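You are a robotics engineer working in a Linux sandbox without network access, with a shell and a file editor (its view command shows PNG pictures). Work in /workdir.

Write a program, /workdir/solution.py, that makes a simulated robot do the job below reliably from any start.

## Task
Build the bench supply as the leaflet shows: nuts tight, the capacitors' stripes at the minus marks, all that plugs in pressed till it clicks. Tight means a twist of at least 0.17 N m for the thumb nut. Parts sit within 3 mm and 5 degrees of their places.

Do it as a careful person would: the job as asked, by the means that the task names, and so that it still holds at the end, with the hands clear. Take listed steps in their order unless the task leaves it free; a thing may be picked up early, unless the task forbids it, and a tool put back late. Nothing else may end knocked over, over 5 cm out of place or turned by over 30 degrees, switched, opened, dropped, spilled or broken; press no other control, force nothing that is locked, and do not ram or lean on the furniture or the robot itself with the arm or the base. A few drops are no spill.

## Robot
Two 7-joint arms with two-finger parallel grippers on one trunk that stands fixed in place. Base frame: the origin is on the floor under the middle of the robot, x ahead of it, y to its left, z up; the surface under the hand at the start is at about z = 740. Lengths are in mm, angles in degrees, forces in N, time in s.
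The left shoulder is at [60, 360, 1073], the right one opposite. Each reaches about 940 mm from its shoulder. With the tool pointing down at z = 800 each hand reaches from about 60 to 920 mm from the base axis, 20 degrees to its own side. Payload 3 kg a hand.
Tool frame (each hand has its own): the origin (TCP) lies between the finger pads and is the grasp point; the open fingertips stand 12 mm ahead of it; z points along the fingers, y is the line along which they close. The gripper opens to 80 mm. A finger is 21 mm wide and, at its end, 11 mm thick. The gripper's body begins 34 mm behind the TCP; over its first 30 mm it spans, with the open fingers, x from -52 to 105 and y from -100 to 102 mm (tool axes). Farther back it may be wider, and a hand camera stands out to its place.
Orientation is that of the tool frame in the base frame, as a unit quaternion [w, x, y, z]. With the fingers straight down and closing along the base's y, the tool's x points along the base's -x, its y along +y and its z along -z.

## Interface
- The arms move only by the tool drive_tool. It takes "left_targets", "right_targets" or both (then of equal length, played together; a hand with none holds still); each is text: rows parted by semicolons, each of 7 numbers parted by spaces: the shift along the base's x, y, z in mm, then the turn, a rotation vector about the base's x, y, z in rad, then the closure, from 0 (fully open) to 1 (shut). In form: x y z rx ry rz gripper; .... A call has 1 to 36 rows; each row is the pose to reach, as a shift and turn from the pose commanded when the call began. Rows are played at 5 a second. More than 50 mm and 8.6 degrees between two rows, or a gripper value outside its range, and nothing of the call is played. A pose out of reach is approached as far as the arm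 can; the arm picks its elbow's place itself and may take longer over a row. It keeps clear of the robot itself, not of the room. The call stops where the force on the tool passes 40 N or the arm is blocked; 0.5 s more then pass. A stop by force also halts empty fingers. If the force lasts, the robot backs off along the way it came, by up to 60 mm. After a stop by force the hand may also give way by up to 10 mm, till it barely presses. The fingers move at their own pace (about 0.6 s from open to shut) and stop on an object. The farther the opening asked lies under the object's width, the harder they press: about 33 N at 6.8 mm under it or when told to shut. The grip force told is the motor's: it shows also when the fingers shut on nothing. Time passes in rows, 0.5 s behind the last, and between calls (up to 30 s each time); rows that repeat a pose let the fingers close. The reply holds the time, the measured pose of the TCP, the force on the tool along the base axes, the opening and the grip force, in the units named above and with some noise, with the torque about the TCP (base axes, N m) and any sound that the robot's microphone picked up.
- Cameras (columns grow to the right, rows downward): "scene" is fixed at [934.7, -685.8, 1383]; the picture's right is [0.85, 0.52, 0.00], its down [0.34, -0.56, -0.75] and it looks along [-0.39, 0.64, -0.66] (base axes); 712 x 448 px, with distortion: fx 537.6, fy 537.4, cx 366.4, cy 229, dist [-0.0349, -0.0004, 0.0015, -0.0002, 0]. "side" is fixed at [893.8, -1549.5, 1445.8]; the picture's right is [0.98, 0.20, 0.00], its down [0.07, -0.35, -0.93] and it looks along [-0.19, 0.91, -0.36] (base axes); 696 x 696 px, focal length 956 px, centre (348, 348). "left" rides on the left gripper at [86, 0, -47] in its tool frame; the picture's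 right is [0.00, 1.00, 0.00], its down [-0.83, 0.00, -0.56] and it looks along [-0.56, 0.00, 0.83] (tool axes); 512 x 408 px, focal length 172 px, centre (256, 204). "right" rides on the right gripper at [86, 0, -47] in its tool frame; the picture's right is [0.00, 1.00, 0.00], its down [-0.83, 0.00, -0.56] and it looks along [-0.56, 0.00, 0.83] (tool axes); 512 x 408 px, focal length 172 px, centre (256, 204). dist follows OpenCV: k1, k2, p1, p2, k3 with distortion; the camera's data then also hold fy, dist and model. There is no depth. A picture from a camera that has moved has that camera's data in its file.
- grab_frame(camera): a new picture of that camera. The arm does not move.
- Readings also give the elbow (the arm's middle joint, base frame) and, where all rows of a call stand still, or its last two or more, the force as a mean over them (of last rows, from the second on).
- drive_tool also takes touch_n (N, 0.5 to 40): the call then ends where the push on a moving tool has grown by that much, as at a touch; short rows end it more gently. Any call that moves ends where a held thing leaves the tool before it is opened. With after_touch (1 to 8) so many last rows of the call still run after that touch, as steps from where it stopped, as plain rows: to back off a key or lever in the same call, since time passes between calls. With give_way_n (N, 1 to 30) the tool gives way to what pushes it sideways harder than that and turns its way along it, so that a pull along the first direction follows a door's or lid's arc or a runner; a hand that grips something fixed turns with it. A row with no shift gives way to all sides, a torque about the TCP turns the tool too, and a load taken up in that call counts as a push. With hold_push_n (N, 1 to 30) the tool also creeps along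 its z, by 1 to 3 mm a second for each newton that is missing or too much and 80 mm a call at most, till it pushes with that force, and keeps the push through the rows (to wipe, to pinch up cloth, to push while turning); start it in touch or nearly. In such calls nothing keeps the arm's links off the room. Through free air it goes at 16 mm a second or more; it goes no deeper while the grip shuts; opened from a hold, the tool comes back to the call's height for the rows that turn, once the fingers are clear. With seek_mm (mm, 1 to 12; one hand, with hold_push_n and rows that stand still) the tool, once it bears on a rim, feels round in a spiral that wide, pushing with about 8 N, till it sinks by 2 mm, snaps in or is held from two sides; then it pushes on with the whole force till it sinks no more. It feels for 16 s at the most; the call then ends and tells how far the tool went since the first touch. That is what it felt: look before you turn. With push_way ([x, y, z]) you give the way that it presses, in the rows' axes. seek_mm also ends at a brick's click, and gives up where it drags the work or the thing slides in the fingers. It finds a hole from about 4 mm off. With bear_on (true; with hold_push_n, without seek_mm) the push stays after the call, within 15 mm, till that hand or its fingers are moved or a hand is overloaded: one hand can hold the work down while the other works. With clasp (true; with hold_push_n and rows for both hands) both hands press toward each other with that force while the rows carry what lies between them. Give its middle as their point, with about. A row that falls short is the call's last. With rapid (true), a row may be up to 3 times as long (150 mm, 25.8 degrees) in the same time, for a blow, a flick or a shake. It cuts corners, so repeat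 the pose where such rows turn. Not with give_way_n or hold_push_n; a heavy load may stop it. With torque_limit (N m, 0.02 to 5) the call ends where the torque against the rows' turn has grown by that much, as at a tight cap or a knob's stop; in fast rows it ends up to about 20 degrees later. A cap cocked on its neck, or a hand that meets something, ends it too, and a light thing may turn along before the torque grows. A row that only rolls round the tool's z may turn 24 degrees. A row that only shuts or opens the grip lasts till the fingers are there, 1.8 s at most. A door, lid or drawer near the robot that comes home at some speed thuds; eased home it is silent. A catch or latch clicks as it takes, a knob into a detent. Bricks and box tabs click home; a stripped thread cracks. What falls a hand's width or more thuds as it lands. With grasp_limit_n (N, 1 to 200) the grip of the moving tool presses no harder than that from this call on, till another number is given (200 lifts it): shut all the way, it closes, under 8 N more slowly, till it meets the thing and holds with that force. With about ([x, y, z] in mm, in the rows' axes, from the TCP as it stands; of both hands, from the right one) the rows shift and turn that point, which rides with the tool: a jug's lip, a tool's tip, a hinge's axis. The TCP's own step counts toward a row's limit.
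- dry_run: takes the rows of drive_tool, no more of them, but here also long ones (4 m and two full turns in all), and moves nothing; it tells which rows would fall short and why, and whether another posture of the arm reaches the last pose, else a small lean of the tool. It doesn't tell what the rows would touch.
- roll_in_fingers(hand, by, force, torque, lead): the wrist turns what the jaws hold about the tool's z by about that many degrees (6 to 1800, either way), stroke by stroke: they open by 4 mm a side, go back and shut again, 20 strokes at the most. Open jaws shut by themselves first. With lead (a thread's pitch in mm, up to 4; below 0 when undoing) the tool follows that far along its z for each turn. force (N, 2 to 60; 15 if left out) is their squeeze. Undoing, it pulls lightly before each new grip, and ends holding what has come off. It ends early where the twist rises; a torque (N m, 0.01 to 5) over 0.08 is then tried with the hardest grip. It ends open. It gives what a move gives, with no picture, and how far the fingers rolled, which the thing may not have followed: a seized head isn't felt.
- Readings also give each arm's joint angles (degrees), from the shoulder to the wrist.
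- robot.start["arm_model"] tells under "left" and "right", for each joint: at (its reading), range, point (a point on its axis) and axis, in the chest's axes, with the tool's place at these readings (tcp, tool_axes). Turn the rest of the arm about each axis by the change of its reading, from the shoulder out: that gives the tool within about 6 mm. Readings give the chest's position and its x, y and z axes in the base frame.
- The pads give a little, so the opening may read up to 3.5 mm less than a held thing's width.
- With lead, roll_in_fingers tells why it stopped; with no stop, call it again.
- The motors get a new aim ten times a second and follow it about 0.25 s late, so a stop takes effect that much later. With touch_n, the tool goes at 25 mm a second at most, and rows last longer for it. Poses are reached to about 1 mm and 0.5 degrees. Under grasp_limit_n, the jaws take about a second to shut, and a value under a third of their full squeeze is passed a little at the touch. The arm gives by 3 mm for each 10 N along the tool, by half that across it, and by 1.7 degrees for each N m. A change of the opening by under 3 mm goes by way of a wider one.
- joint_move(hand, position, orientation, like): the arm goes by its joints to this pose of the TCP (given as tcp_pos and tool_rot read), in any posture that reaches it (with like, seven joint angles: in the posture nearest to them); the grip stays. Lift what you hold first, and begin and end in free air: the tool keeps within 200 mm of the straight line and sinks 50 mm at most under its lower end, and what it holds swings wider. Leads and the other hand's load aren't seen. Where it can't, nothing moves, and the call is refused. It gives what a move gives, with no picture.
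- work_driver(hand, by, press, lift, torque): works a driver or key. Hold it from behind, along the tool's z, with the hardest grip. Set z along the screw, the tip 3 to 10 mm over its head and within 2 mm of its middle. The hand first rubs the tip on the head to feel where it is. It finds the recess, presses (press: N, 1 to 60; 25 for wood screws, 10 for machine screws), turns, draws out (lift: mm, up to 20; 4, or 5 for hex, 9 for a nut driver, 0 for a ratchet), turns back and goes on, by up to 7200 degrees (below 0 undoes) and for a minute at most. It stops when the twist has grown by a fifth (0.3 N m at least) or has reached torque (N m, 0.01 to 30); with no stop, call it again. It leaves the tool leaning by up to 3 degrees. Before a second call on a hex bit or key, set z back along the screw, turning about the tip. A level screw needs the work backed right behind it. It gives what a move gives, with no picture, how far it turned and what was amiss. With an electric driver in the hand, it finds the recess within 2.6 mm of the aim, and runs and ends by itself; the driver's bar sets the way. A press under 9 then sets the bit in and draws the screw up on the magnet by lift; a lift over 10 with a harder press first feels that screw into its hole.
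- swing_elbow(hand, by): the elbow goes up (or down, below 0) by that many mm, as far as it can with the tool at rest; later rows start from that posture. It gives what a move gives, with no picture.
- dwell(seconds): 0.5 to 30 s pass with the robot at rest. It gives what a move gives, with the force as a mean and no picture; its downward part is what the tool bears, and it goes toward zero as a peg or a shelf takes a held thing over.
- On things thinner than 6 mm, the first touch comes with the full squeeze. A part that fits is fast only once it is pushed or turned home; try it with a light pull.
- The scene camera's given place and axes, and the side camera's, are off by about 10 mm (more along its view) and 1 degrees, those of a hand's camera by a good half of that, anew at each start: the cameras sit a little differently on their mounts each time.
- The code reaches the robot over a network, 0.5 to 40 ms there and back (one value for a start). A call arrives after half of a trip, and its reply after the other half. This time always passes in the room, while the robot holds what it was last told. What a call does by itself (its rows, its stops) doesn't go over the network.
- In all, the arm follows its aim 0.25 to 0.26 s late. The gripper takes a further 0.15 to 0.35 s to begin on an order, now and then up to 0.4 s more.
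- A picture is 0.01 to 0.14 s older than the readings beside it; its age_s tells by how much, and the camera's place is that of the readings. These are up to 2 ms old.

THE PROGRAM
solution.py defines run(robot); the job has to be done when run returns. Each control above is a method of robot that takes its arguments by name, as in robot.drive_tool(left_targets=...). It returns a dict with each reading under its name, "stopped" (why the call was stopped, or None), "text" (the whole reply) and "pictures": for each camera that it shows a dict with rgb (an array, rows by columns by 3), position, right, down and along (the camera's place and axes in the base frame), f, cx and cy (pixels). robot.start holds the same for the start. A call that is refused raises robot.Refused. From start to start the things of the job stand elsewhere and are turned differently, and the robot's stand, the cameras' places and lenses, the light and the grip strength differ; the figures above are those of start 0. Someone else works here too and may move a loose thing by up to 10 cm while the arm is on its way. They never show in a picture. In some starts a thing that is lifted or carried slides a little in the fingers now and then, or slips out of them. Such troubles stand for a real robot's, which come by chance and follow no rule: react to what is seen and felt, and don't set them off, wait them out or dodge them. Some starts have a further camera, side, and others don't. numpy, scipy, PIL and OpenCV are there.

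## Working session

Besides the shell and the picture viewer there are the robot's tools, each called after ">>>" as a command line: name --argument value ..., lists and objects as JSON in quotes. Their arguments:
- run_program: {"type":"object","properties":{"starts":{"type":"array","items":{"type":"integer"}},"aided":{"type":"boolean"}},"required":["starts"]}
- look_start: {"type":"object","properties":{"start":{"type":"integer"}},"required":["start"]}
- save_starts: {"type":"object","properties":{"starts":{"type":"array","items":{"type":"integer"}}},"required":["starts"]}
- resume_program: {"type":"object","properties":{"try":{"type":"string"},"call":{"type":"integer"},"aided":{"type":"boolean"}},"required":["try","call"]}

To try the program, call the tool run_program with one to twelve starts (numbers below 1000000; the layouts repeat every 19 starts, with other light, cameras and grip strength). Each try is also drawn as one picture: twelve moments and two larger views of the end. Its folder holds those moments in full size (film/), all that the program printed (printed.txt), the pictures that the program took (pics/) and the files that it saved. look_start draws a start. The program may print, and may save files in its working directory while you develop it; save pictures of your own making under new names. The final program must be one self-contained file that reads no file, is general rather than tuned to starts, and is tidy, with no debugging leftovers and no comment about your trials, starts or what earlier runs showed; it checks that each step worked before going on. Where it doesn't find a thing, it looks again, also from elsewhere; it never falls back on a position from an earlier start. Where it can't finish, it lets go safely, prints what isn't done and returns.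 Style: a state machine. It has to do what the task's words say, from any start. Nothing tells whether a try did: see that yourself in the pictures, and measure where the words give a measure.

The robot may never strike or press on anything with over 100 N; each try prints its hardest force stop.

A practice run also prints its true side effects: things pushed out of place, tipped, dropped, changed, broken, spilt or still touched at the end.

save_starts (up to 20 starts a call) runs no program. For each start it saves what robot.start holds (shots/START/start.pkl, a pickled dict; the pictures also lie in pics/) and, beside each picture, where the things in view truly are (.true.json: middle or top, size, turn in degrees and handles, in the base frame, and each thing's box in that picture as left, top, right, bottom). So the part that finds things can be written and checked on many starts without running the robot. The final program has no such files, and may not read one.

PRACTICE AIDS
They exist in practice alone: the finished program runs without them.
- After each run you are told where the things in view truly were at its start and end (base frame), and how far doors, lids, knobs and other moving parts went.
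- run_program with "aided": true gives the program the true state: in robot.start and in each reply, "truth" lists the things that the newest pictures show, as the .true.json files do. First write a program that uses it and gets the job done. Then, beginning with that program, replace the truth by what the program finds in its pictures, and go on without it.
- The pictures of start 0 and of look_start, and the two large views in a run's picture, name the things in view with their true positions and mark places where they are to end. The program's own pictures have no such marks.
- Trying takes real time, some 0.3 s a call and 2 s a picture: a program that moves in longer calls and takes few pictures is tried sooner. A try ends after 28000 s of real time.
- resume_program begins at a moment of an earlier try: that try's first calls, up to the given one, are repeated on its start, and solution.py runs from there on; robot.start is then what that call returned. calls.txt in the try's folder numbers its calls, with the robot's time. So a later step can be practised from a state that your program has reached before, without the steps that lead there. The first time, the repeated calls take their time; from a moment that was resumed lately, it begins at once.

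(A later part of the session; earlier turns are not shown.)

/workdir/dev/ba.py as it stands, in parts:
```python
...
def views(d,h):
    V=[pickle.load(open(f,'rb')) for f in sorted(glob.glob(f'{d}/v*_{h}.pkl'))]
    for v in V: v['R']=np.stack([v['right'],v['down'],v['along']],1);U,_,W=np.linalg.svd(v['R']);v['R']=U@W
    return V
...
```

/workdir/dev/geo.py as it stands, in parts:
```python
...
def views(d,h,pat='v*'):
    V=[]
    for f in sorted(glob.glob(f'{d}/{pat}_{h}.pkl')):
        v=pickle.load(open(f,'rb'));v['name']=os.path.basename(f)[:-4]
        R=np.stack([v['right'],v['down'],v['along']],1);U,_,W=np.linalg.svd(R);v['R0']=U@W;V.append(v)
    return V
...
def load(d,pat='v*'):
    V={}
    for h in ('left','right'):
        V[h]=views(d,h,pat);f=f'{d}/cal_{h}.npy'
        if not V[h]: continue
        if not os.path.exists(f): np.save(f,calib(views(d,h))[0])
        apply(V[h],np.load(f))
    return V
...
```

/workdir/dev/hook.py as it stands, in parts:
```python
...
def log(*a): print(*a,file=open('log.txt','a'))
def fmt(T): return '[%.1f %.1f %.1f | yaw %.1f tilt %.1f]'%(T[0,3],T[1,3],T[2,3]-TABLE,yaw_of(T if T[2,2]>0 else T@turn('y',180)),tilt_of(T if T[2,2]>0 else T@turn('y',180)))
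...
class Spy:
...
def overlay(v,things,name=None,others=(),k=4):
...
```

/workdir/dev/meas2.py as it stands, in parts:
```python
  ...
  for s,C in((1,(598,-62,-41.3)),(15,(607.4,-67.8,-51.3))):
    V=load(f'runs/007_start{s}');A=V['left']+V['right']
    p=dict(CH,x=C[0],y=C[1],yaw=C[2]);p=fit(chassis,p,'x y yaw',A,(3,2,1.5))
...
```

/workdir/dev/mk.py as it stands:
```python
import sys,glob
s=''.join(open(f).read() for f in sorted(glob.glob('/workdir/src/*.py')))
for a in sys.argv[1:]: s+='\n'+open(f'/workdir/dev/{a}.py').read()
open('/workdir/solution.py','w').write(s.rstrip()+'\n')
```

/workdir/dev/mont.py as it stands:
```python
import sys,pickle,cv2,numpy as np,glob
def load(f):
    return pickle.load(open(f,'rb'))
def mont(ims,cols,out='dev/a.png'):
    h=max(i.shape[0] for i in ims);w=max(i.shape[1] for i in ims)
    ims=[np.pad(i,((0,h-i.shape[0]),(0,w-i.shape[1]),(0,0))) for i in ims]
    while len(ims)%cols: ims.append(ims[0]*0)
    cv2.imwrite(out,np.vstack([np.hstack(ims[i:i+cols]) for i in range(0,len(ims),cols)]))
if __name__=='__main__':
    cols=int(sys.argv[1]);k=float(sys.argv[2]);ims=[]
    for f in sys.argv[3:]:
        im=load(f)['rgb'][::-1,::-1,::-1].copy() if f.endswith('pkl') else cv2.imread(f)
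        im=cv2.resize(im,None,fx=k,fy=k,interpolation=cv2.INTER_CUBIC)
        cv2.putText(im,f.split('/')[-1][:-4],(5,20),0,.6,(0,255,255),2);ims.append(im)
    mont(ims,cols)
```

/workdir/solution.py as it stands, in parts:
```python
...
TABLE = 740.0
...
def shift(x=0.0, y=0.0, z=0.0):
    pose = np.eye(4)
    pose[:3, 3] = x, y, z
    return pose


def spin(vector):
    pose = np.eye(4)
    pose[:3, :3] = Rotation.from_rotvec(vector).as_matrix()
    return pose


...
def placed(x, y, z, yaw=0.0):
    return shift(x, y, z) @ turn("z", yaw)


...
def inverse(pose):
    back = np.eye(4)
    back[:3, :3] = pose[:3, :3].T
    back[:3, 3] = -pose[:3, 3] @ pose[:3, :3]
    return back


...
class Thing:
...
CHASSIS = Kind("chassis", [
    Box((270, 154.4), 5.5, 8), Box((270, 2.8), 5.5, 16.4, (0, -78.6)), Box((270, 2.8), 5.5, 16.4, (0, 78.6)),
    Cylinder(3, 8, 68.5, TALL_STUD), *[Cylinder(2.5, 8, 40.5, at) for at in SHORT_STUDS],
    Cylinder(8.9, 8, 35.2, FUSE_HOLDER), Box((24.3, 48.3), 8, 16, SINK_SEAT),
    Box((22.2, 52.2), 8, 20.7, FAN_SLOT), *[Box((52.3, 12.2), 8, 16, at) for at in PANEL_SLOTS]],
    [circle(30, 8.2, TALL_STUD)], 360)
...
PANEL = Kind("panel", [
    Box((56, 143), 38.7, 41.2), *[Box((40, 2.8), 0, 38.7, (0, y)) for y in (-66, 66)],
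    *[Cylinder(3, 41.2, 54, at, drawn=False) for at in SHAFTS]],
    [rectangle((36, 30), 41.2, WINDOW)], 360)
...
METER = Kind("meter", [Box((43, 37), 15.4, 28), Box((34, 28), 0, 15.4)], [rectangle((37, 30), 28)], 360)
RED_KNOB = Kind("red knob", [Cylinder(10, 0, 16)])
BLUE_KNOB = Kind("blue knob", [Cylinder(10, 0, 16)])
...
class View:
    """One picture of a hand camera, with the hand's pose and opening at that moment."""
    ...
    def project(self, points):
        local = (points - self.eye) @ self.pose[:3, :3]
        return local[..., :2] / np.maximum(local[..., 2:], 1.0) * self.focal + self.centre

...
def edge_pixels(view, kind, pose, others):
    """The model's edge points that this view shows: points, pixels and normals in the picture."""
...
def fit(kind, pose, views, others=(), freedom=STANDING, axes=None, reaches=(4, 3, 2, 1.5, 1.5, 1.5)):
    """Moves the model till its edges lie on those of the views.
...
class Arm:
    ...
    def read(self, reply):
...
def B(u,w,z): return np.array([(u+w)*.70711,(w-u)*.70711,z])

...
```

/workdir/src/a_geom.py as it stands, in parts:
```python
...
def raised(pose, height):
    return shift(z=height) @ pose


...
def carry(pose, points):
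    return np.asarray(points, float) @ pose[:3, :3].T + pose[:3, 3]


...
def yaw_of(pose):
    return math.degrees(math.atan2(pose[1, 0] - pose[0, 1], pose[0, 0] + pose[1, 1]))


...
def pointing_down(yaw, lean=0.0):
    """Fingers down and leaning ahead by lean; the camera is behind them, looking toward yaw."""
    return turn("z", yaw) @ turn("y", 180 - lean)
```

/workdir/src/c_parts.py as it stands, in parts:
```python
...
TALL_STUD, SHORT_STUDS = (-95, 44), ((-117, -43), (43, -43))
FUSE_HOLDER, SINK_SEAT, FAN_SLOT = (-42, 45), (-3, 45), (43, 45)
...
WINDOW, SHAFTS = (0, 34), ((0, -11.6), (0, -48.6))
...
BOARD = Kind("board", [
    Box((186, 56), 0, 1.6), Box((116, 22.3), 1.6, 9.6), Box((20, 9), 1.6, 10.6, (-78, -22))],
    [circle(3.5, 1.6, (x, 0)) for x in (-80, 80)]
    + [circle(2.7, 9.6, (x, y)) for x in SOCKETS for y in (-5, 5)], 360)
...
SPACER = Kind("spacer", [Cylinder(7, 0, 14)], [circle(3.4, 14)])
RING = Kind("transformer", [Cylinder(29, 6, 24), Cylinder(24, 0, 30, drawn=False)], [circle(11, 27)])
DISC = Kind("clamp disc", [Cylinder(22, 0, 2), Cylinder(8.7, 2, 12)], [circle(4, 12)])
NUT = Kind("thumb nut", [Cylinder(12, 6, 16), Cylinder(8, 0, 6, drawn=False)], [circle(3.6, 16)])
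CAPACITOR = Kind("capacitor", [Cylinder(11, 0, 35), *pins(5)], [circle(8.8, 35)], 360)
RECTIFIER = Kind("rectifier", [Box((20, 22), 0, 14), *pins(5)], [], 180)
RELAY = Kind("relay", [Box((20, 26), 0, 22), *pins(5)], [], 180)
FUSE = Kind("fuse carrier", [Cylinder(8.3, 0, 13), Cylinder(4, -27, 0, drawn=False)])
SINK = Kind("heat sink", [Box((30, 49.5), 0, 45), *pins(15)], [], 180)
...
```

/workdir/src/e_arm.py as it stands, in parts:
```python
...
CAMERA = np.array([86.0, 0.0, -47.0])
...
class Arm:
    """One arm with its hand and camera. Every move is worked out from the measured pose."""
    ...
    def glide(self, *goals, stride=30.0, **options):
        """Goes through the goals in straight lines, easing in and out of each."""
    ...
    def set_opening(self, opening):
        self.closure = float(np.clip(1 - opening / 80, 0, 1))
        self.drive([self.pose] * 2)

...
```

```bash
cd /workdir && sed -n '/SURVEY DONE/,$p' runs/008_start1/log.txt | cut -c1-330; tail -3 runs/008_start1/calls.txt
```

```text
SURVEY DONE
   #44 t=71 drive l n=35 last=[180.7, -548.5, -250.3]  -> 529.0 -148.9 59.9 F[-0.1, -0.7, 0.1] M[-0.01, -0.02, 0.01] op 80.0 g 0 
   #45 t=72 drive l n=2 last=[0.0, 0.0, 0.0]  -> 529.2 -148.8 60.0 F[0.7, 0.0, -0.5] M[0.01, 0.03, 0.01] op 0.0 g 33 
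   look w021_left
   #47 t=74 drive l n=3 last=[1.1, 0.3, -42.0]  -> 531.2 -148.4 17.8 F[0.2, -0.7, 0.0] M[0.01, -0.02, 0.01] op 0.0 g 34 
   look w022_left
   #49 t=75 drive l n=9 last=[0.0, 0.0, -12.0] {'touch_n': 3} -> 531.4 -148.2 11.9 F[0.3, -0.2, 0.1] M[-0.01, -0.01, -0.01] op 0.0 g 33 stopped in row 7 (left hand): the force on the tool changed by as much as was asked; the commanded pose now lies on the row's line, as far along as the tool got
   look w023_left
   #51 t=76 drive l n=1 last=[0.0, 0.0, 5.0]  -> 531.2 -148.0 16.4 F[-0.2, 0.0, 0.3] M[-0.04, 0.0, 0.02] op 0.0 g 33 
   #52 t=78 drive l n=9 last=[0.0, 0.0, -12.0] {'touch_n': 3} -> 531.3 -148.2 12.0 F[-0.3, 0.7, 0.1] M[-0.01, 0.0, 0.0] op 0.0 g 33 stopped in row 6 (left hand): the force on the tool changed by as much as was asked; the commanded pose now lies on the row's line, as far along as the tool got
   look w024_left
   #54 t=78 drive l n=1 last=[0.0, 0.0, 5.0]  -> 530.4 -148.2 16.9 F[-0.2, 0.0, 1.1] M[0.04, 0.01, -0.04] op 0.0 g 33 
   #55 t=81 drive l n=8 last=[-0.1, -0.3, 143.1]  -> 530.9 -148.6 160.2 F[0.8, 0.0, -0.8] M[0.04, 0.02, 0.0] op 0.0 g 33 
   #56 t=82 drive l n=2 last=[0.0, 0.0, 0.0]  -> 530.7 -148.7 160.3 F[0.3, 0.1, 0.3] M[-0.01, 0.02, -0.03] op 80.2 g 0 
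   #57 t=84 drive l n=2 last=[0.0, 0.0, 0.0]  -> 530.6 -148.7 160.3 F[0.3, 0.4, 0.3] M[0.01, -0.01, 0.04] op 0.0 g 22 
   #58 t=88 drive l n=20 last=[190.7, 276.0, -50.3]  -> 721.9 127.0 110.4 F[-0.8, 0.5, 0.9] M[-0.02, 0.03, -0.04] op 0.0 g 21 
   look w025_left
   #60 t=92 drive l n=27 last=[48.8, 49.8, -0.4] {'touch_n': 3} -> 745.7 152.0 109.3 F[-0.4, 0.5, 0.0] M[0.01, -0.02, 0.02] op 0.0 g 22 stopped in row 15 (left hand): the force on the tool changed by as much as was asked; the commanded pose now lies on the row's line, as far along as the tool got
leaflet [745.7 152.0 109.3 | yaw 45.1 tilt 30.3] 634.7636699999999
   look w026_left
   #62 t=94 drive l n=6 last=[-24.4, -24.7, 80.7]  -> 720.7 128.2 189.7 F[0.0, 0.1, 0.0] M[0.03, 0.02, -0.01] op 0.0 g 22 
   #63 t=95 drive l n=2 last=[0.0, 0.0, 0.0]  -> 720.7 128.2 189.7 F[0.7, 0.3, 0.9] M[-0.02, -0.02, 0.02] op 79.7 g 0 
   #64 t=99 drive l n=16 last=[-370.7, 271.8, 120.3]  -> 351.1 399.8 310.7 F[-1.1, 0.0, 0.1] M[-0.02, 0.03, -0.03] op 79.7 g 0 
   #65 t=104 drive r n=22 last=[31.0, 302.7, -251.1]  -> 530.7 -147.8 60.2 F[-0.1, -0.2, -0.8] M[0.02, 0.05, 0.03] op 79.8 g 0 
   #66 t=106 drive r n=2 last=[0.0, 0.0, 0.0]  -> 530.7 -147.8 59.9 F[1.3, 0.7, -0.2] M[0.05, 0.0, -0.01] op 0.0 g 34 
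   look w027_right
   #68 t=107 drive r n=3 last=[-0.4, -0.7, -41.9]  -> 530.5 -149.3 17.4 F[0.2, -0.5, 0.8] M[0.02, 0.0, -0.02] op 0.0 g 33 
   look w028_right
   #70 t=109 drive r n=9 last=[0.0, 0.0, -12.0] {'touch_n': 3} -> 530.4 -149.1 12.3 F[-0.1, -0.5, 0.2] M[0.02, -0.03, 0.01] op 0.0 g 33 stopped in row 7 (right hand): the force on the tool changed by as much as was asked; the commanded pose now lies on the row's line, as far along as the tool got
   look w029_right
   #72 t=110 drive r n=1 last=[0.0, 0.0, 5.0]  -> 530.0 -148.2 17.1 F[-0.5, 1.2, 0.1] M[-0.02, 0.0, 0.02] op 0.0 g 33 
   #73 t=111 drive r n=9 last=[0.0, 0.0, -12.0] {'touch_n': 3} -> 530.4 -148.7 12.0 F[-0.2, -0.6, -0.2] M[0.0, -0.01, 0.02] op 0.0 g 33 stopped in row 6 (right hand): the force on the tool changed by as much as was asked; the commanded pose now lies on the row's line, as far along as the tool got
   look w030_right
   #75 t=112 drive r n=1 last=[0.0, 0.0, 5.0]  -> 529.9 -148.8 16.7 F[0.0, 0.6, 0.6] M[0.03, 0.01, -0.01] op 0.0 g 33 
   #76 t=114 drive r n=8 last=[0.4, 0.3, 143.3]  -> 530.2 -148.1 160.3 F[0.6, 0.6, -0.1] M[0.01, -0.01, 0.02] op 0.0 g 33 
   #77 t=116 drive r n=2 last=[0.0, 0.0, 0.0]  -> 530.3 -148.1 160.8 F[-0.8, 0.5, -0.1] M[-0.02, -0.04, 0.0] op 80.3 g 0 
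   #78 t=119 drive r n=12 last=[-30.3, -301.9, 149.2]  -> 500.7 -450.4 309.4 F[0.1, -0.2, 0.0] M[0.01, -0.01, 0.01] op 80.3 g 0 
76 114.1 s drive_tool
77 115.7 s drive_tool
78 118.6 s drive_tool
```

```bash
cd /workdir
cat > dev/off.py <<'E'
import glob,sys,os,json
sys.path.insert(0,'/workdir/dev')
for _f in sorted(glob.glob('/workdir/src/*.py')): exec(compile(open(_f).read(),_f,'exec'))
exec(open('/workdir/dev/hook.py').read())
from mont import mont
def loadview(f,mount=None):
    d=pickle.load(open(f,'rb'))
    if 'told' in d:
        T=d['told'];v=View(dict(rgb=d['rgb'],f=d['f'],cx=256,cy=204,position=T[:3,3],right=T[:3,0],down=T[:3,1],along=T[:3,2]),d['tool'],d['opening'],inverse(T)@d['pose'] if mount is None else mount)
    else:
        w,x,y,z=d['rot'];T=shift(*d['tcp']);T[:3,:3]=Rotation.from_quat([x,y,z,w]).as_matrix();v=View(d,T,d.get('opening') or 80,mount)
    v.name=os.path.basename(f)[:-4];return v
def oldviews(d):
    V={}
    for h in('left','right'):
        x=np.load(f'{d}/cal_{h}.npy');V[h]=[loadview(f,shift(*x[:3])@spin(x[3:])) for f in sorted(glob.glob(f'{d}/v*_{h}.pkl'))]
    return V
def W(run,n,mount=None): return loadview(glob.glob(f'/workdir/runs/{run}/w{n:03d}_*.pkl')[0],mount)
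def show(run,ns,cols=3,k=1,crop=None):
    ims=[]
    for n in ns:
        v=W(run,n);im=v.rgb[::-1,::-1,::-1]
        if crop: im=im[crop[1]:crop[3],crop[0]:crop[2]]
        im=cv2.resize(im,None,fx=k,fy=k,interpolation=cv2.INTER_CUBIC);cv2.putText(im,v.name,(3,14),0,.5,(0,255,255),1);ims.append(im)
    mont(ims,cols,'/workdir/dev/a.png')
E
cat >> dev/hook.py <<'E'
TR={'supply chassis':('CHASSIS',0),'ring transformer':('RING',0),'clamp disc':('DISC',0),'board spacer':('SPACER',0),'regulator board':('BOARD',11.1),'cooling fan':('FAN',0),'thumb nut':('NUT',0),'smoothing capacitor':('CAPACITOR',11),'square rectifier':('RECTIFIER',11),'cube relay':('RELAY',32),'fuse carrier':('FUSE',32),'heat sink':('SINK',32)}
def from_truth(tr): return [Thing(globals()[TR[t['name']][0]],placed(*t['centre'][:2],TABLE+TR[t['name']][1],t['yaw'])) for t in tr if t['name'] in TR]
E
cat > /tmp/t.py <<'E'
exec(open('/workdir/dev/off.py').read())
for s in (1,15):
    V=oldviews(f'runs/007_start{s}');A=V['left']+V['right']
    T=from_truth(json.load(open(f'shots/{s}/pics/000_scene.true.json'))['things']);ims=[]
    for t in T:
        o=[x for x in T if x is not t];out=t.kind.name.ljust(13)+fmt(t.pose)
        for h in V:
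            vs=[v for v in V[h] if np.linalg.norm(v.eye-t.pose[:3,3])<(330 if t.kind is CHASSIS else 240)]
            if len(vs)<3: continue
            p,q=fit(t.kind,t.pose,vs,o,freedom=(20,20,5,.01,.01,20));out+=f' {h[0]}{len(vs)} '+fmt(p)[:-10]+' %.2f'%q;best=p
        print(out);t.pose=best
        v=max(A,key=lambda v:len(edge_pixels(v,t.kind,t.pose,o)[0])/np.linalg.norm(v.eye-t.pose[:3,3])**2);ims.append(cv2.resize(overlay(v,[t],None,T),None,fx=.6,fy=.6))
    if s==1: mont(ims,5)
E
python3 /tmp/t.py
```

```text
chassis      [598.0 -62.0 0.0 | yaw -41.0 tilt 0.0] l30 [598.2 -62.3 -0.4 | yaw -41.4 0.82 r16 [598.2 -61.2 0.9 | yaw -41.5 0.83
transformer  [364.0 108.0 0.0 | yaw -37.0 tilt 0.0] l11 [364.1 107.3 -0.2 | yaw -37.0 0.74
clamp disc   [427.0 25.0 0.0 | yaw -43.0 tilt 0.0] l19 [427.0 24.3 -1.6 | yaw -42.2 0.81
spacer       [538.0 110.0 0.0 | yaw -71.0 tilt 0.0] l20 [538.0 109.7 -1.9 | yaw -70.9 0.82
spacer       [482.0 188.0 0.0 | yaw -8.0 tilt 0.0] l14 [482.0 187.2 -1.8 | yaw -7.9 0.76
board        [576.0 187.0 11.1 | yaw -45.0 tilt 0.0] l11 [576.0 186.9 11.1 | yaw -45.0 0.85
fan          [901.0 -216.0 0.0 | yaw -39.0 tilt 0.0] r7 [901.9 -216.1 -1.0 | yaw -38.6 0.95
thumb nut    [408.0 182.0 0.0 | yaw -34.0 tilt 0.0] l11 [407.8 181.7 -2.3 | yaw -33.8 0.78
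thumb nut    [443.0 91.0 0.0 | yaw -37.0 tilt 0.0] l19 [443.1 90.2 -2.1 | yaw -36.5 0.75
thumb nut    [488.0 68.0 0.0 | yaw -52.0 tilt 0.0] l21 [488.2 67.8 -1.7 | yaw -51.4 0.77
capacitor    [732.0 -286.0 11.0 | yaw -45.0 tilt 0.0] r14 [732.0 -286.4 10.2 | yaw -44.8 0.78
capacitor    [770.0 -325.0 11.0 | yaw -45.0 tilt 0.0] r12 [770.2 -324.6 10.3 | yaw -44.8 0.75
rectifier    [694.0 -248.0 11.0 | yaw -45.0 tilt 0.0] l6 [695.0 -250.0 7.9 | yaw -44.6 0.73 r15 [694.1 -247.8 10.2 | yaw -44.0 0.68
relay        [750.0 -192.0 32.0 | yaw -45.0 tilt 0.0] l7 [750.4 -192.7 30.2 | yaw -47.1 0.76 r18 [750.3 -191.6 31.2 | yaw -45.1 0.72
fuse carrier [786.0 -228.0 32.0 | yaw -45.0 tilt 0.0] l3 [789.0 -228.9 28.9 | yaw -45.0 0.98 r16 [786.4 -227.4 31.5 | yaw -44.8 0.83
heat sink    [824.0 -265.0 32.0 | yaw -45.0 tilt 0.0] r15 [824.3 -264.9 31.6 | yaw -45.1 0.66
chassis      [607.0 -68.0 0.0 | yaw -51.0 tilt 0.0] l29 [607.7 -67.9 -0.1 | yaw -51.3 0.80 r16 [606.6 -67.9 1.0 | yaw -51.2 0.86
transformer  [355.0 105.0 0.0 | yaw -56.0 tilt 0.0] l11 [355.4 105.4 0.0 | yaw -55.9 0.79
clamp disc   [439.0 24.0 0.0 | yaw -52.0 tilt 0.0] l20 [439.2 24.3 -1.4 | yaw -51.3 0.80
spacer       [407.0 62.0 0.0 | yaw -25.0 tilt 0.0] l17 [407.1 62.6 -1.6 | yaw -25.0 0.87
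spacer       [517.0 145.0 0.0 | yaw -21.0 tilt 0.0] l17 [517.2 145.2 -1.6 | yaw -20.9 0.80
board        [576.0 187.0 11.1 | yaw -45.0 tilt 0.0] l11 [576.6 187.8 11.3 | yaw -45.0 0.82
fan          [882.0 -304.0 0.0 | yaw -59.0 tilt 0.0] r4 [882.1 -303.4 -0.4 | yaw -60.0 0.97
thumb nut    [433.0 161.0 0.0 | yaw -66.0 tilt 0.0] l14 [433.1 161.1 -2.1 | yaw -65.8 0.78
thumb nut    [457.0 103.0 0.0 | yaw -47.0 tilt 0.0] l19 [457.1 103.4 -2.0 | yaw -46.5 0.70
thumb nut    [502.0 75.0 0.0 | yaw -61.0 tilt 0.0] l22 [502.6 75.6 -1.8 | yaw -60.4 0.73
capacitor    [732.0 -286.0 11.0 | yaw -45.0 tilt 0.0] r13 [731.4 -286.1 10.2 | yaw -45.0 0.76
capacitor    [770.0 -325.0 11.0 | yaw -45.0 tilt 0.0] r9 [769.4 -324.4 10.8 | yaw -44.8 0.75
rectifier    [694.0 -248.0 11.0 | yaw -45.0 tilt 0.0] l5 [694.7 -248.7 9.9 | yaw -42.1 0.66 r15 [693.2 -248.0 10.7 | yaw -44.6 0.74
relay        [750.0 -192.0 32.0 | yaw -45.0 tilt 0.0] l6 [750.9 -191.9 30.2 | yaw -47.6 0.65 r17 [749.5 -191.3 31.7 | yaw -44.8 0.79
fuse carrier [786.0 -228.0 32.0 | yaw -45.0 tilt 0.0] r15 [785.8 -227.3 31.7 | yaw -44.8 0.89
heat sink    [824.0 -265.0 32.0 | yaw -45.0 tilt 0.0] r12 [823.7 -264.9 31.7 | yaw -45.5 0.72
```

View /workdir/dev/a.png

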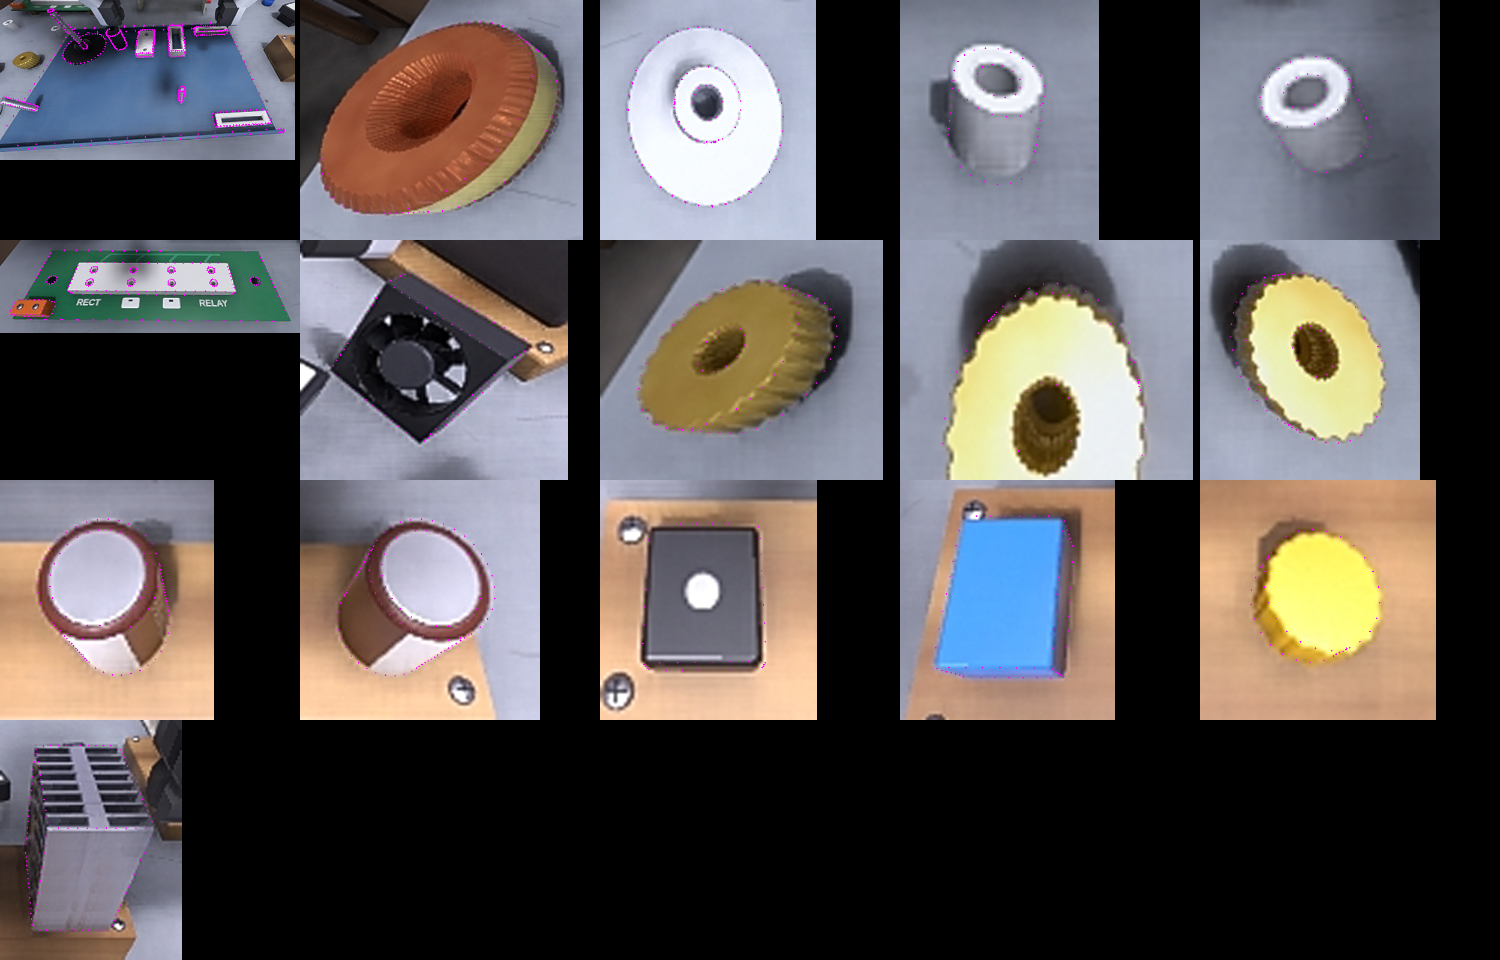

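```bash
cd /workdir && cat > /tmp/t.py <<'E'
exec(open('/workdir/dev/off.py').read())
def matches(views):
    sift, found = cv2.SIFT_create(contrastThreshold=0.02, enable_precise_upscale=True), []
    mask = np.full((408,512), 255, np.uint8);mask[250:, :200] = mask[250:, 320:] = mask[350:] = 0
    for view in views:
        keys, looks = sift.detectAndCompute(cv2.cvtColor(view.rgb, cv2.COLOR_RGB2GRAY), mask)
        found.append((np.array([k.pt for k in keys]), np.sqrt(looks / looks.sum(1, keepdims=True))))
    pairs = [(i, j, found[i][0][a.queryIdx], found[j][0][a.trainIdx]) for i, j in itertools.combinations(range(len(views)), 2) for a, b in cv2.BFMatcher().knnMatch(found[i][1], found[j][1], k=2) if a.distance < 0.72 * b.distance]
    return list(map(np.array, zip(*pairs)))
def ba(views,M,x0,free):
    I,J,A,Bb=M;T=np.array([v.told for v in views])
    def misses(x):
        poses=T@shift(*x[:3])@spin(x[3:6]);f=views[0].focal+x[6]
        def ray(p):
            q=(p-[255.5+x[7],203.5+x[8]])/[f,f+x[10]];q=q*(1+x[9]*(q*q).sum(1,keepdims=True));return np.c_[q,np.ones(len(q))]
        one,two=poses[I],poses[J];a=np.einsum("nij,nj->ni",one[:,:3,:3],ray(A));b=np.einsum("nij,nj->ni",two[:,:3,:3],ray(Bb))
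        base,normal=two[:,:3,3]-one[:,:3,3],np.cross(a,b)
        lines=np.c_[np.einsum("nij,ni->nj",one[:,:3,:2],np.cross(b,base)),np.einsum("nij,ni->nj",two[:,:3,:2],np.cross(base,a))]
        return (base*normal).sum(1)/np.linalg.norm(lines,axis=1)*f
    x=np.r_[x0,np.zeros(5)];sc=np.array([6,6,6,.02,.02,.02,1,1,1,.01,1])
    def full(y): z=x.copy();z[free]=y;return z
    for lim in(.8,.6):
        g=abs(misses(x))<lim;r=least_squares(lambda y:misses(full(y))[g],x[free],loss='soft_l1',f_scale=lim/4,x_scale=sc[free]);x=full(r.x)
    return x,g.sum(),misses(x)[g].std()
np.set_printoptions(suppress=True,linewidth=160)
for s in (1,15):
    V=oldviews(f'runs/007_start{s}')
    for h in V:
        M=matches(V[h]);x0=np.load(f'runs/007_start{s}/cal_{h}.npy');print(s,h,V[h][0].focal)
        for free in ([0,1,2,3,4,5],[0,1,2,3,4,5,6],list(range(11))):
            x,n,e=ba(V[h],M,x0,free);print('  ',x[:3].round(2),np.degrees(x[3:6]).round(3),x[6:].round(4),n,e.round(4))
E
python3 /tmp/t.py
```

```text
1 left 172.1
   [-5.8   1.41 -3.19] [-0.363  0.455 -0.167] [0. 0. 0. 0. 0.] 2867 0.2599
   [-5.82  1.42 -2.79] [-0.337  0.46  -0.166] [-0.3474  0.      0.      0.      0.    ] 2861 0.2568
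   [-5.76  1.37 -2.85] [-0.312  0.493 -0.171] [-0.429   0.183  -0.136  -0.0006  0.0609] 2868 0.2575
1 right 172.1
   [ 0.96 -1.69  9.34] [-0.516  0.308  0.031] [0. 0. 0. 0. 0.] 1031 0.2601
   [ 0.94 -1.57  9.87] [-0.473  0.312  0.028] [-0.4936  0.      0.      0.      0.    ] 1029 0.2563
   [ 0.86 -1.42  9.77] [-0.386  0.276  0.032] [-0.4284 -0.1998 -0.3245  0.0003 -0.1719] 1037 0.2579
15 left 172.1
   [-0.08  2.22 -2.7 ] [-0.342 -0.231  0.165] [0. 0. 0. 0. 0.] 3941 0.2524
   [-0.08  2.23 -2.67] [-0.34  -0.231  0.165] [-0.03  0.    0.    0.    0.  ] 3942 0.2526
   [-0.02  2.26 -2.62] [-0.323 -0.214  0.164] [-0.0387  0.1027 -0.0468  0.0001 -0.0603] 3949 0.2533
15 right 172.1
   [-5.66  6.36 -2.81] [ 0.064 -0.244  0.178] [0. 0. 0. 0. 0.] 1209 0.2466
   [-5.7   6.32 -2.36] [ 0.082 -0.235  0.173] [-0.3096  0.      0.      0.      0.    ] 1213 0.2472
   [-5.6   6.27 -2.5 ] [ 0.11  -0.216  0.164] [-0.3899  0.1177 -0.1793 -0.0006  0.1026] 1211 0.2453
```

```bash
cd /workdir && cat dev/meas2.py | cut -c1-260; cat dev/meas3.py | cut -c1-260; sed -n 40,45p runs/008_start1/calls.txt
```

```text
from meas import *
import meas
def chassis(p):
    g=lambda k:p[k]
    return [box(0,0,270,154,g('t0'),g('t')),box(0,80-g('rw')/2,270,g('rw'),g('t0'),g('rim')),box(0,-80+g('rw')/2,270,g('rw'),g('t0'),g('rim')),
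      circ(g('px'),g('py'),g('pr'),g('pz')),cyl(g('px'),g('py'),g('sr'),24,g('sz')),cyl(g('fx'),g('fy'),g('fr'),g('t'),g('fz')),circ(g('fx'),g('fy'),g('fi'),g('fz')),
      box(g('hx'),g('hy'),g('hw'),g('hl'),g('t'),g('hz')),
      box(g('nx'),g('ny'),g('nw'),g('nl'),g('t'),g('nz')),rect(g('nx'),g('ny'),g('niw'),g('nil'),g('nz')-1),
      box(g('qx'),g('qy1'),g('qw'),g('ql'),g('t'),g('qz')),rect(g('qx'),g('qy1'),g('qiw'),g('qil'),g('qz')-1),
      box(g('qx2'),g('qy2'),g('qw'),g('ql'),g('t'),g('qz')),rect(g('qx2'),g('qy2'),g('qiw'),g('qil'),g('qz')-1),
      cyl(g('ax'),g('ay'),g('ar'),g('t'),g('az')),cyl(g('bx'),g('by'),g('ar'),g('t'),g('az'))]
CH=dict(t0=5,t=8,rw=2,rim=16,px=-95,py=45,pr=30,pz=9,sr=3,sz=68,fx=-42,fy=45,fr=9,fz=35,fi=5,hx=-3,hy=45,hw=24,hl=48,hz=16,nx=43,ny=45,nw=22,nl=52,nz=20,niw=13,nil=42,qx=101,qx2=101,qy1=66,qy2=-66,qw=52,ql=12,qz=16,qiw=41,qil=4,ax=-117,ay=-43,bx=43,by=-43,ar=2
if __name__=='__main__':
  for s,C in((1,(598,-62,-41.3)),(15,(607.4,-67.8,-51.3))):
    V=load(f'runs/007_start{s}');A=V['left']+V['right']
    p=dict(CH,x=C[0],y=C[1],yaw=C[2]);p=fit(chassis,p,'x y yaw',A,(3,2,1.5))
    fit(chassis,p,'x y yaw '+' '.join(CH),V['left'],(2,1.5,1.5,1.5),far=200)
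    fit(chassis,p,'x y yaw '+' '.join(CH),V['right'],(2,1.5,1.5,1.5),far=230)
    meas.world=lambda p,P: P@Rz(p['yaw']).T+[p['x'],p['y'],740+p.get('dz',0)]
    p['dz']=0
    for i in (3,5,6,7,8,19,20,21,22,23,24,25,36,37,38): print(A[i]['name'],end=' ');fit(chassis,p,'x y yaw dz',[A[i]],(2,1.5,1.5),far=300)
from meas import *
def panel(p):
    g=lambda k:p[k]
    return [box(0,0,g('w'),g('l'),g('z0'),g('z')),rect(g('wx'),g('wy'),g('ww'),g('wl'),g('z')),box(0,g('l1'),g('lw'),g('lt'),0,g('z0')),box(0,g('l2'),g('lw'),g('lt'),0,g('z0')),
       cyl(g('sx'),g('s1'),g('sr'),g('z')+2,g('sz')),cyl(g('sx'),g('s2'),g('sr'),g('z')+2,g('sz'))]
def meter(p):
    g=lambda k:p[k]
    return [box(0,0,g('w'),g('l'),g('z0'),g('z')),rect(0,0,g('fw'),g('fl'),g('z')),box(0,0,g('bw'),g('bl'),0,g('z0'))]
def c1(p): return [cyl(0,0,p['r'],p['z0'],p['z'])]
def c2(p): return [cyl(0,0,p['r'],p['z0'],p['z']),circ(0,0,p['ri'],p['z'])]
def disc(p): return [cyl(0,0,p['R'],0,p['Z']),cyl(0,0,p['r'],p['Z'],p['z']),circ(0,0,p['ri'],p['z'])]
def bx(p): return [box(0,0,p['w'],p['l'],p['z0'],p['z'])]
V=load('runs/007_start1');A=V['left']+V['right']
def F(n,m,c,yaw,fy=True,show=1,**k):
    print(n,end=' ');p=dict(k,x=c[0],y=c[1],yaw=yaw);fr='x y'+(' yaw' if fy else '')
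    import io,contextlib
    with contextlib.redirect_stdout(io.StringIO()): p=fit(m,p,fr,A,(6,4,3))
    return fit(m,p,fr+' '+' '.join(k),A,(4,3,2,2,1.5,1.5),show=show)
F('panel',panel,B(498,541,0),40,show=3,w=58,l=148,z0=37,z=40,wx=0,wy=36,ww=41,wl=34,l1=66,l2=-66,lw=40,lt=3,sx=0,s1=-12,s2=-50,sr=3,sz=52)
F('meter',meter,B(725,492,0),-35,show=2,w=46,l=40,z0=14,z=24,fw=40,fl=34,bw=38,bl=30)
F('knob',c1,B(618,543,0),0,False,r=10,z0=0,z=16)
F('nut',c2,(443,91),0,False,r=12,z0=5,z=16,ri=3.5)
F('spacer',c2,(538,110),0,False,r=7,z0=0,z=14,ri=3.5)
F('disc',disc,(427,25),0,False,R=22,Z=2,r=8,z=12,ri=3.5)
F('ring',c2,(364,108),0,False,r=29,z0=5,z=25,ri=12)
F('cap',c2,(732,-286),0,False,r=11,z0=12,z=45,ri=9)
F('rect',bx,(694,-248),-45,w=20,l=22,z0=12,z=25)
F('relay',bx,(750,-192),-45,w=20,l=26,z0=33,z=54)
F('fuse',c1,(786,-228),0,False,r=8.5,z0=33,z=45)
F('sink',bx,(824,-265),-45,w=30,l=50,z0=33,z=77)
F('fan',bx,(901,-216),-39,w=12,l=41,z0=0,z=41)
F('rack1',bx,B(720,315,0),-45,w=140,l=40,z0=0,z=12)
F('rack2',bx,B(718,395,0),-45,w=140,l=56,z0=0,z=33)
mont([cv2.resize(i,None,fx=.6,fy=.6) for i in SH],5)
40 53.0 s grab_frame
41 57.0 s drive_tool
42 57.0 s grab_frame
43 63.3 s drive_tool
44 70.8 s drive_tool
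45 72.4 s drive_tool
```

```bash
cd /workdir && cat > dev/mk.py <<'E'
import sys,glob,base64,zlib
s=''.join(open(f).read() for f in sorted(glob.glob('/workdir/src/*.py')))
for a in sys.argv[1:]:
    if a.endswith('.pkl'): s+='\nimport base64,zlib,pickle\nSTATE=pickle.loads(zlib.decompress(base64.b64decode(%r)))\n'%base64.b64encode(zlib.compress(open(a,'rb').read()))
    else: s+='\n'+open(f'/workdir/dev/{a}.py').read()
open('/workdir/solution.py','w').write(s.rstrip()+'\n')
E
cat > /tmp/t.py <<'E'
exec(open('/workdir/dev/off.py').read())
S=pickle.load(open('runs/008_start1/state.pkl','rb'))
A=[loadview(f'runs/008_start1/{n}.pkl',S[h][0]) for h in('left','right') for n in S[h][1]]
T=from_truth(json.load(open(f'shots/1/pics/000_scene.true.json'))['things'])
T+=[Thing(PANEL,placed(*B(498,541,740),40)),Thing(METER,placed(*B(725,492,740),-35)),Thing(RED_KNOB,placed(*B(612,548,740))),Thing(BLUE_KNOB,placed(*B(690,560,740)))]
im=np.vstack([cv2.remap(v.rgb,*v.project(np.stack([np.vectorize(lambda u,w,i:B(u,w,755)[i])(*np.meshgrid(np.arange(560,800,.4),np.arange(600,450,-.4)),i) for i in range(3)],-1)).astype(np.float32).transpose(2,0,1),cv2.INTER_CUBIC) for v in (A[12],A[17])])
cv2.imwrite('dev/b.png',im[...,::-1])
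pickle.dump((S,[(t.kind.name,t.pose) for t in T]),open('/tmp/s.pkl','wb'))
E
python3 /tmp/t.py
```

```text
(no output)
```

View /workdir/dev/b.png

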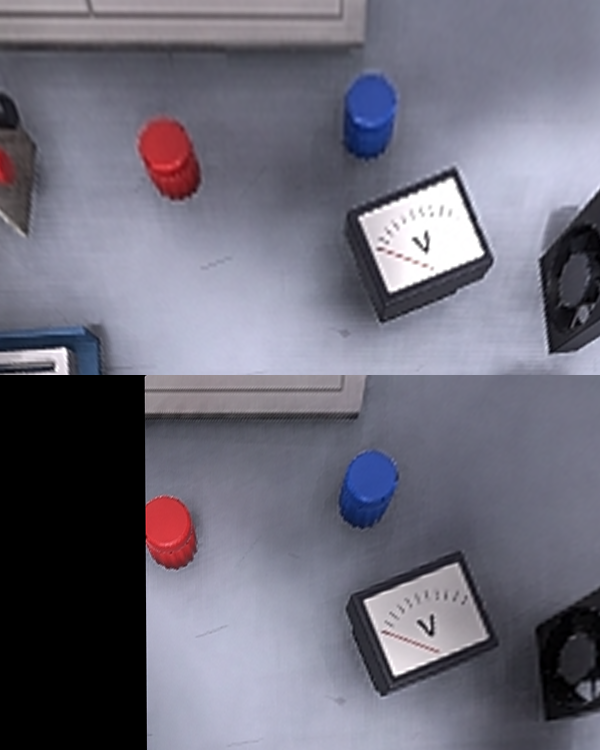

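```bash
cd /workdir && cat > /tmp/t.py <<'E'
exec(open('/workdir/dev/off.py').read())
S=pickle.load(open('runs/008_start1/state.pkl','rb'))
A=[loadview(f'runs/008_start1/{n}.pkl',S[h][0]) for h in('left','right') for n in S[h][1]]
T=from_truth(json.load(open(f'shots/1/pics/000_scene.true.json'))['things'])
T+=[Thing(PANEL,placed(*B(498,541,740),40)),Thing(METER,placed(*B(727,498,740),-24)),Thing(RED_KNOB,placed(*B(627,539,740))),Thing(BLUE_KNOB,placed(*B(708,557,740)))]
ims=[]
for t in T:
    o=[x for x in T if x is not t];vs=[v for v in A if np.linalg.norm(v.eye-t.pose[:3,3])<300]
    t.pose,q=fit(t.kind,t.pose,vs,o,freedom=(20,20,.01,.01,.01,20 if t.kind.period and t.kind is not CAPACITOR else .01));print(t.kind.name,fmt(t.pose),round(q,2))
pickle.dump(dict(mounts={h:S[h][0] for h in('left','right')},things=[(t.kind.name,t.pose) for t in T]),open('dev/s1.pkl','wb'))
E
python3 /tmp/t.py | tail -4
cat >> dev/hook.py <<'E'
PARK={'left':shift(350,400,1050)@pointing_down(0),'right':shift(500,-450,1050)@pointing_down(0)}
def campose(u,w,z,yaw,lean=0):
    R=pointing_down(45+yaw,lean);return shift(*(B(u,w,z)-R[:3,:3]@CAMERA))@R
def restore(robot):
    K={v.name:v for v in globals().values() if isinstance(v,Kind)}
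    L=Arm(robot,'left');R=Arm(robot,'right');L.mount=STATE['mounts']['left'];R.mount=STATE['mounts']['right']
    return L,R,[Thing(K[n],p) for n,p in STATE['things']]
E
cat > dev/x2.py <<'E'
def run(robot):
    robot=Spy(robot);L,R,T=restore(robot)
    def get(k,i=0): return [t for t in T if t.kind is k][i]
    def probe(a,name,t,at,z,lean=0,yaw=45):
        p=carry(t.pose,[*at,z]);G=shift(*p)@pointing_down(yaw,lean)@shift(0,0,-12);G=raised(G,10.5*math.sin(math.radians(lean)))
        hi=G.copy();hi[2,3]=TABLE+110;h0=a.pose.copy();h0[2,3]=max(h0[2,3],TABLE+110)
        a.glide(h0,hi,raised(G,5));a.glide(raised(a.pose,-10),touch_n=2,stride=2)
        log('PROBE',a.side,name,'model %.1f'%(p[2]-TABLE),'felt %.1f'%(a.pose[2,3]-TABLE-(G[2,3]-p[2])))
    C=get(CHASSIS);cy=yaw_of(C.pose)+90
    L.set_opening(0)
    for n,t,at,z in[('spacer',get(SPACER),(0,0),14),('nut',get(NUT),(0,0),16),('disc',get(DISC),(0,0),12),('ring',get(RING),(0,20),30),('strip',get(BOARD),(0,0),9.6),('board',get(BOARD),(76,-3),1.6),('terminal',get(BOARD),(-78,-22),10.6)]: probe(L,n,t,at,z)
    for n,at,z in[('plate',(-30,-20),8),('tall',TALL_STUD,68.5),('short',SHORT_STUDS[0],40.5),('fuse',FUSE_HOLDER,35.2),('sink',SINK_SEAT,16),('fan',FAN_SLOT,20.7),('rim',(0,-80),16.4)]: probe(L,n,C,at,z,yaw=cy)
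    P=get(PANEL)
    for n,at,z in[('panel',(0,63),41.2),('shaft',SHAFTS[0],54)]: probe(L,n,P,at,z)
    L.glide(raised(L.pose,100),PARK['left'],stride=45);R.set_opening(0)
    for n,at,z in[('plate',(-30,-20),8),('slot',(101,-60),16)]: probe(R,n,C,at,z,yaw=cy)
    for n,t,at,z in[('rect',get(RECTIFIER),(0,0),14),('cap',get(CAPACITOR),(0,0),35),('relay',get(RELAY),(0,0),22),('sink',get(SINK),(0,0),45),('knob',get(RED_KNOB),(0,0),16)]: probe(R,n,t,at,z)
    probe(R,'fuse',get(FUSE),(0,0),13,yaw=-45)
    probe(R,'rack1',get(RECTIFIER),(27,0),0)
    R.glide(raised(R.pose,100))
E
python3 dev/mk.py hook dev/s1.pkl x2
```

```text
panel [732.2 30.7 0.0 | yaw 40.5 tilt 0.0] 0.56
meter [865.6 -161.9 0.0 | yaw -22.6 tilt 0.0] 0.62
red knob [825.6 -60.6 0.0 | yaw 0.0 tilt 0.0] 0.65
blue knob [895.5 -105.5 0.0 | yaw 0.0 tilt 0.0] 0.81
```

>>> resume_program --try "runs/008_start1" --call 43

```text
start 1: the program ran to its end; ended at 205 s after 54 calls; force stops 1, the hardest at 40 N; side effects: none; picture: runs/009_start1/film.png
truly, at the start (base frame, mm): supply chassis middle [598.0, -62.0, 774.0], turned -41.0 degrees; ring transformer middle [364.0, 108.0, 755.0], turned -37.0 degrees; clamp disc middle [427.0, 25.0, 746.0], turned -43.0 degrees; board spacer middle [538.0, 110.0, 747.0], turned -71.0 degrees; board spacer middle [482.0, 188.0, 747.0], turned -8.0 degrees; regulator board middle [576.0, 187.0, 757.0], turned -45.0 degrees; cooling fan middle [901.0, -216.0, 760.0], turned -39.0 degrees; thumb nut middle [408.0, 182.0, 748.0], turned -34.0 degrees; thumb nut middle [443.0, 91.0, 748.0], turned -37.0 degrees; thumb nut middle [488.0, 68.0, 748.0], turned -52.0 degrees; smoothing capacitor middle [732.0, -286.0, 765.0], turned -45.0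 degrees; smoothing capacitor middle [770.0, -325.0, 765.0], turned -45.0 degrees; square rectifier middle [694.0, -248.0, 755.0], turned -45.0 degrees; cube relay middle [750.0, -192.0, 780.0], turned -45.0 degrees; fuse carrier middle [786.0, -228.0, 765.0], turned -45.0 degrees; heat sink middle [824.0, -265.0, 791.0], turned -45.0 degrees
truly, at the end (base frame, mm): supply chassis middle [598.0, -62.0, 774.0], turned -41.0 degrees; ring transformer middle [364.0, 108.0, 755.0], turned -37.0 degrees; clamp disc middle [427.0, 25.0, 746.0], turned -43.0 degrees; board spacer middle [538.0, 110.0, 747.0], turned -71.0 degrees; board spacer middle [482.0, 188.0, 747.0], turned -8.0 degrees; regulator board middle [577.0, 187.0, 757.0], turned -45.0 degrees; cooling fan middle [901.0, -216.0, 760.0], turned -39.0 degrees; thumb nut middle [408.0, 182.0, 748.0], turned -34.0 degrees; thumb nut middle [443.0, 91.0, 748.0], turned -37.0 degrees; thumb nut middle [488.0, 68.0, 748.0], turned -52.0 degrees; smoothing capacitor middle [733.0, -286.0, 765.0], turned -45.0 degrees; smoothing capacitor middle [770.0, -325.0, 765.0], turned -45.0 degrees; square rectifier middle [694.0, -248.0, 755.0], turned -45.0 degrees; cube relay middle [750.0, -192.0, 780.0], turned -45.0 degrees; fuse carrier middle [787.0, -228.0, 765.0], turned -45.0 degrees; heat sink middle [824.0, -265.0, 791.0], turned -45.0 degrees
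```

```bash
cd /workdir && grep PROBE runs/009_start1/log.txt; grep -n -B2 -A2 "40 N\|passed\|blocked" runs/009_start1/log.txt | cut -c1-400; tail -2 runs/009_start1/calls.txt
```

```text
PROBE left spacer model 14.0 felt 16.3
PROBE left nut model 16.0 felt 15.8
PROBE left disc model 12.0 felt 12.0
PROBE left ring model 30.0 felt 29.9
PROBE left strip model 20.7 felt 21.9
PROBE left board model 12.7 felt 14.0
PROBE left terminal model 21.7 felt 23.0
PROBE left plate model 8.0 felt 9.0
PROBE left tall model 68.5 felt 69.1
PROBE left short model 40.5 felt 42.0
PROBE left fuse model 35.2 felt 43.1
PROBE left sink model 16.0 felt 22.4
PROBE left fan model 20.7 felt 22.0
PROBE left rim model 16.4 felt 17.9
PROBE left panel model 41.2 felt 43.0
PROBE left shaft model 54.0 felt 56.1
PROBE right plate model 8.0 felt 9.1
PROBE right slot model 16.0 felt 17.0
PROBE right rect model 25.0 felt 24.9
PROBE right cap model 46.0 felt 45.7
PROBE right relay model 54.0 felt 53.9
PROBE right sink model 77.0 felt 77.2
PROBE right knob model 16.0 felt 87.5
PROBE right fuse model 45.0 felt 44.9
PROBE right rack1 model 11.0 felt 29.7
74-   #51 t=197 drive r n=8 last=[0.0, 0.0, -10.0] {'touch_n': 2} -> 786.6 -228.6 56.9 F[-0.5, 0.2, -0.7] M[-0.03, 0.01, 0.02] op 0.1 g 33 stopped in row 7 (right hand): the force on the tool changed by as much as was asked; the commanded pose now lies on the row's line, as far along as the tool got
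75-PROBE right fuse model 45.0 felt 44.9
76:   #52 t=203 drive r n=26 last=[-74.6, -38.9, -28.9]  -> 712.0 -265.9 41.7 F[-1.7, 1.4, 0.8] M[0.0, 0.02, -0.02] op 13.6 g 0 stops so far: 1, the hardest at 40 N / stopped in row 26 (right hand): the force on the tool passed its limit at 40 N (the readings are from after the stop); the commanded pose is now the measured one
77:   #53 t=203 drive r n=8 last=[0.0, 0.0, -10.0] {'touch_n': 2} -> 712.0 -267.0 41.7 F[0.0, -0.5, 1.5] M[0.01, -0.02, 0.0] op 0.1 g 0 stops so far: 1, the hardest at 40 N / stopped in row 1 (right hand): the force on the tool changed by as much as was asked; the commanded pose now lies on the row's line, as far along as the tool got
78-PROBE right rack1 model 11.0 felt 29.7
79:   #54 t=205 drive r n=5 last=[0.0, 0.0, 100.0]  -> 711.6 -267.5 141.2 F[-0.2, -0.6, -0.3] M[0.0, -0.01, 0.02] op 0.1 g 0 stops so far: 1, the hardest at 40 N
96 203.4 s drive_tool
97 204.9 s drive_tool
```

```bash
cd /workdir && grep -B2 "PROBE left fuse\|PROBE left spacer\|PROBE left sink\|PROBE right knob" runs/009_start1/log.txt | cut -c1-330
```

```text
   #2 t=71 drive l n=25 last=[188.7, -289.8, -279.4]  -> 538.4 110.6 30.4 F[0.7, -0.5, -0.1] M[0.0, -0.03, 0.01] op 0.0 g 30 
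   #3 t=72 drive l n=8 last=[0.0, 0.0, -10.0] {'touch_n': 2} -> 538.0 109.7 28.3 F[0.1, 0.5, 1.2] M[-0.03, 0.01, -0.03] op 0.0 g 31 stopped in row 4 (left hand): the force on the tool changed by as much as was asked; the commanded pose now lies on the row's line, as far along as the tool got
PROBE left spacer model 14.0 felt 16.3
--
   #22 t=124 drive l n=12 last=[114.7, 15.6, -1.8]  -> 596.5 -0.1 55.1 F[-3.4, 3.0, 6.1] M[0.05, 0.0, 0.0] op 0.0 g 30 
   #23 t=124 drive l n=8 last=[0.0, 0.0, -10.0] {'touch_n': 2} -> 596.4 -0.2 55.1 F[0.1, 0.3, -0.5] M[0.0, -0.02, -0.01] op 0.0 g 30 stopped in row 2 (left hand): the force on the tool changed by as much as was asked; the commanded pose now lies on the row's line, as far along as the tool got
PROBE left fuse model 35.2 felt 43.1
   #24 t=127 drive l n=9 last=[29.6, -25.9, -22.1]  -> 626.3 -26.8 34.3 F[-1.1, 1.0, 2.6] M[0.15, 0.19, -0.01] op 0.0 g 30 
   #25 t=128 drive l n=8 last=[0.0, 0.0, -10.0] {'touch_n': 2} -> 626.2 -26.8 34.4 F[0.4, 0.2, 1.8] M[0.07, 0.1, 0.01] op 0.0 g 30 stopped in row 3 (left hand): the force on the tool changed by as much as was asked; the commanded pose now lies on the row's line, as far along as the tool got
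PROBE left sink model 16.0 felt 22.4
--
   #48 t=188 drive r n=17 last=[0.9, 205.3, -56.2]  -> 823.6 -100.7 110.4 F[-0.1, -0.4, 0.1] M[0.0, -0.01, -0.04] op 0.1 g 34 
   #49 t=190 drive r n=8 last=[0.0, 0.0, -10.0] {'touch_n': 2} -> 823.4 -101.0 99.5 F[0.4, 0.1, -0.2] M[0.05, 0.03, -0.01] op 0.1 g 34 
PROBE right knob model 16.0 felt 87.5
```

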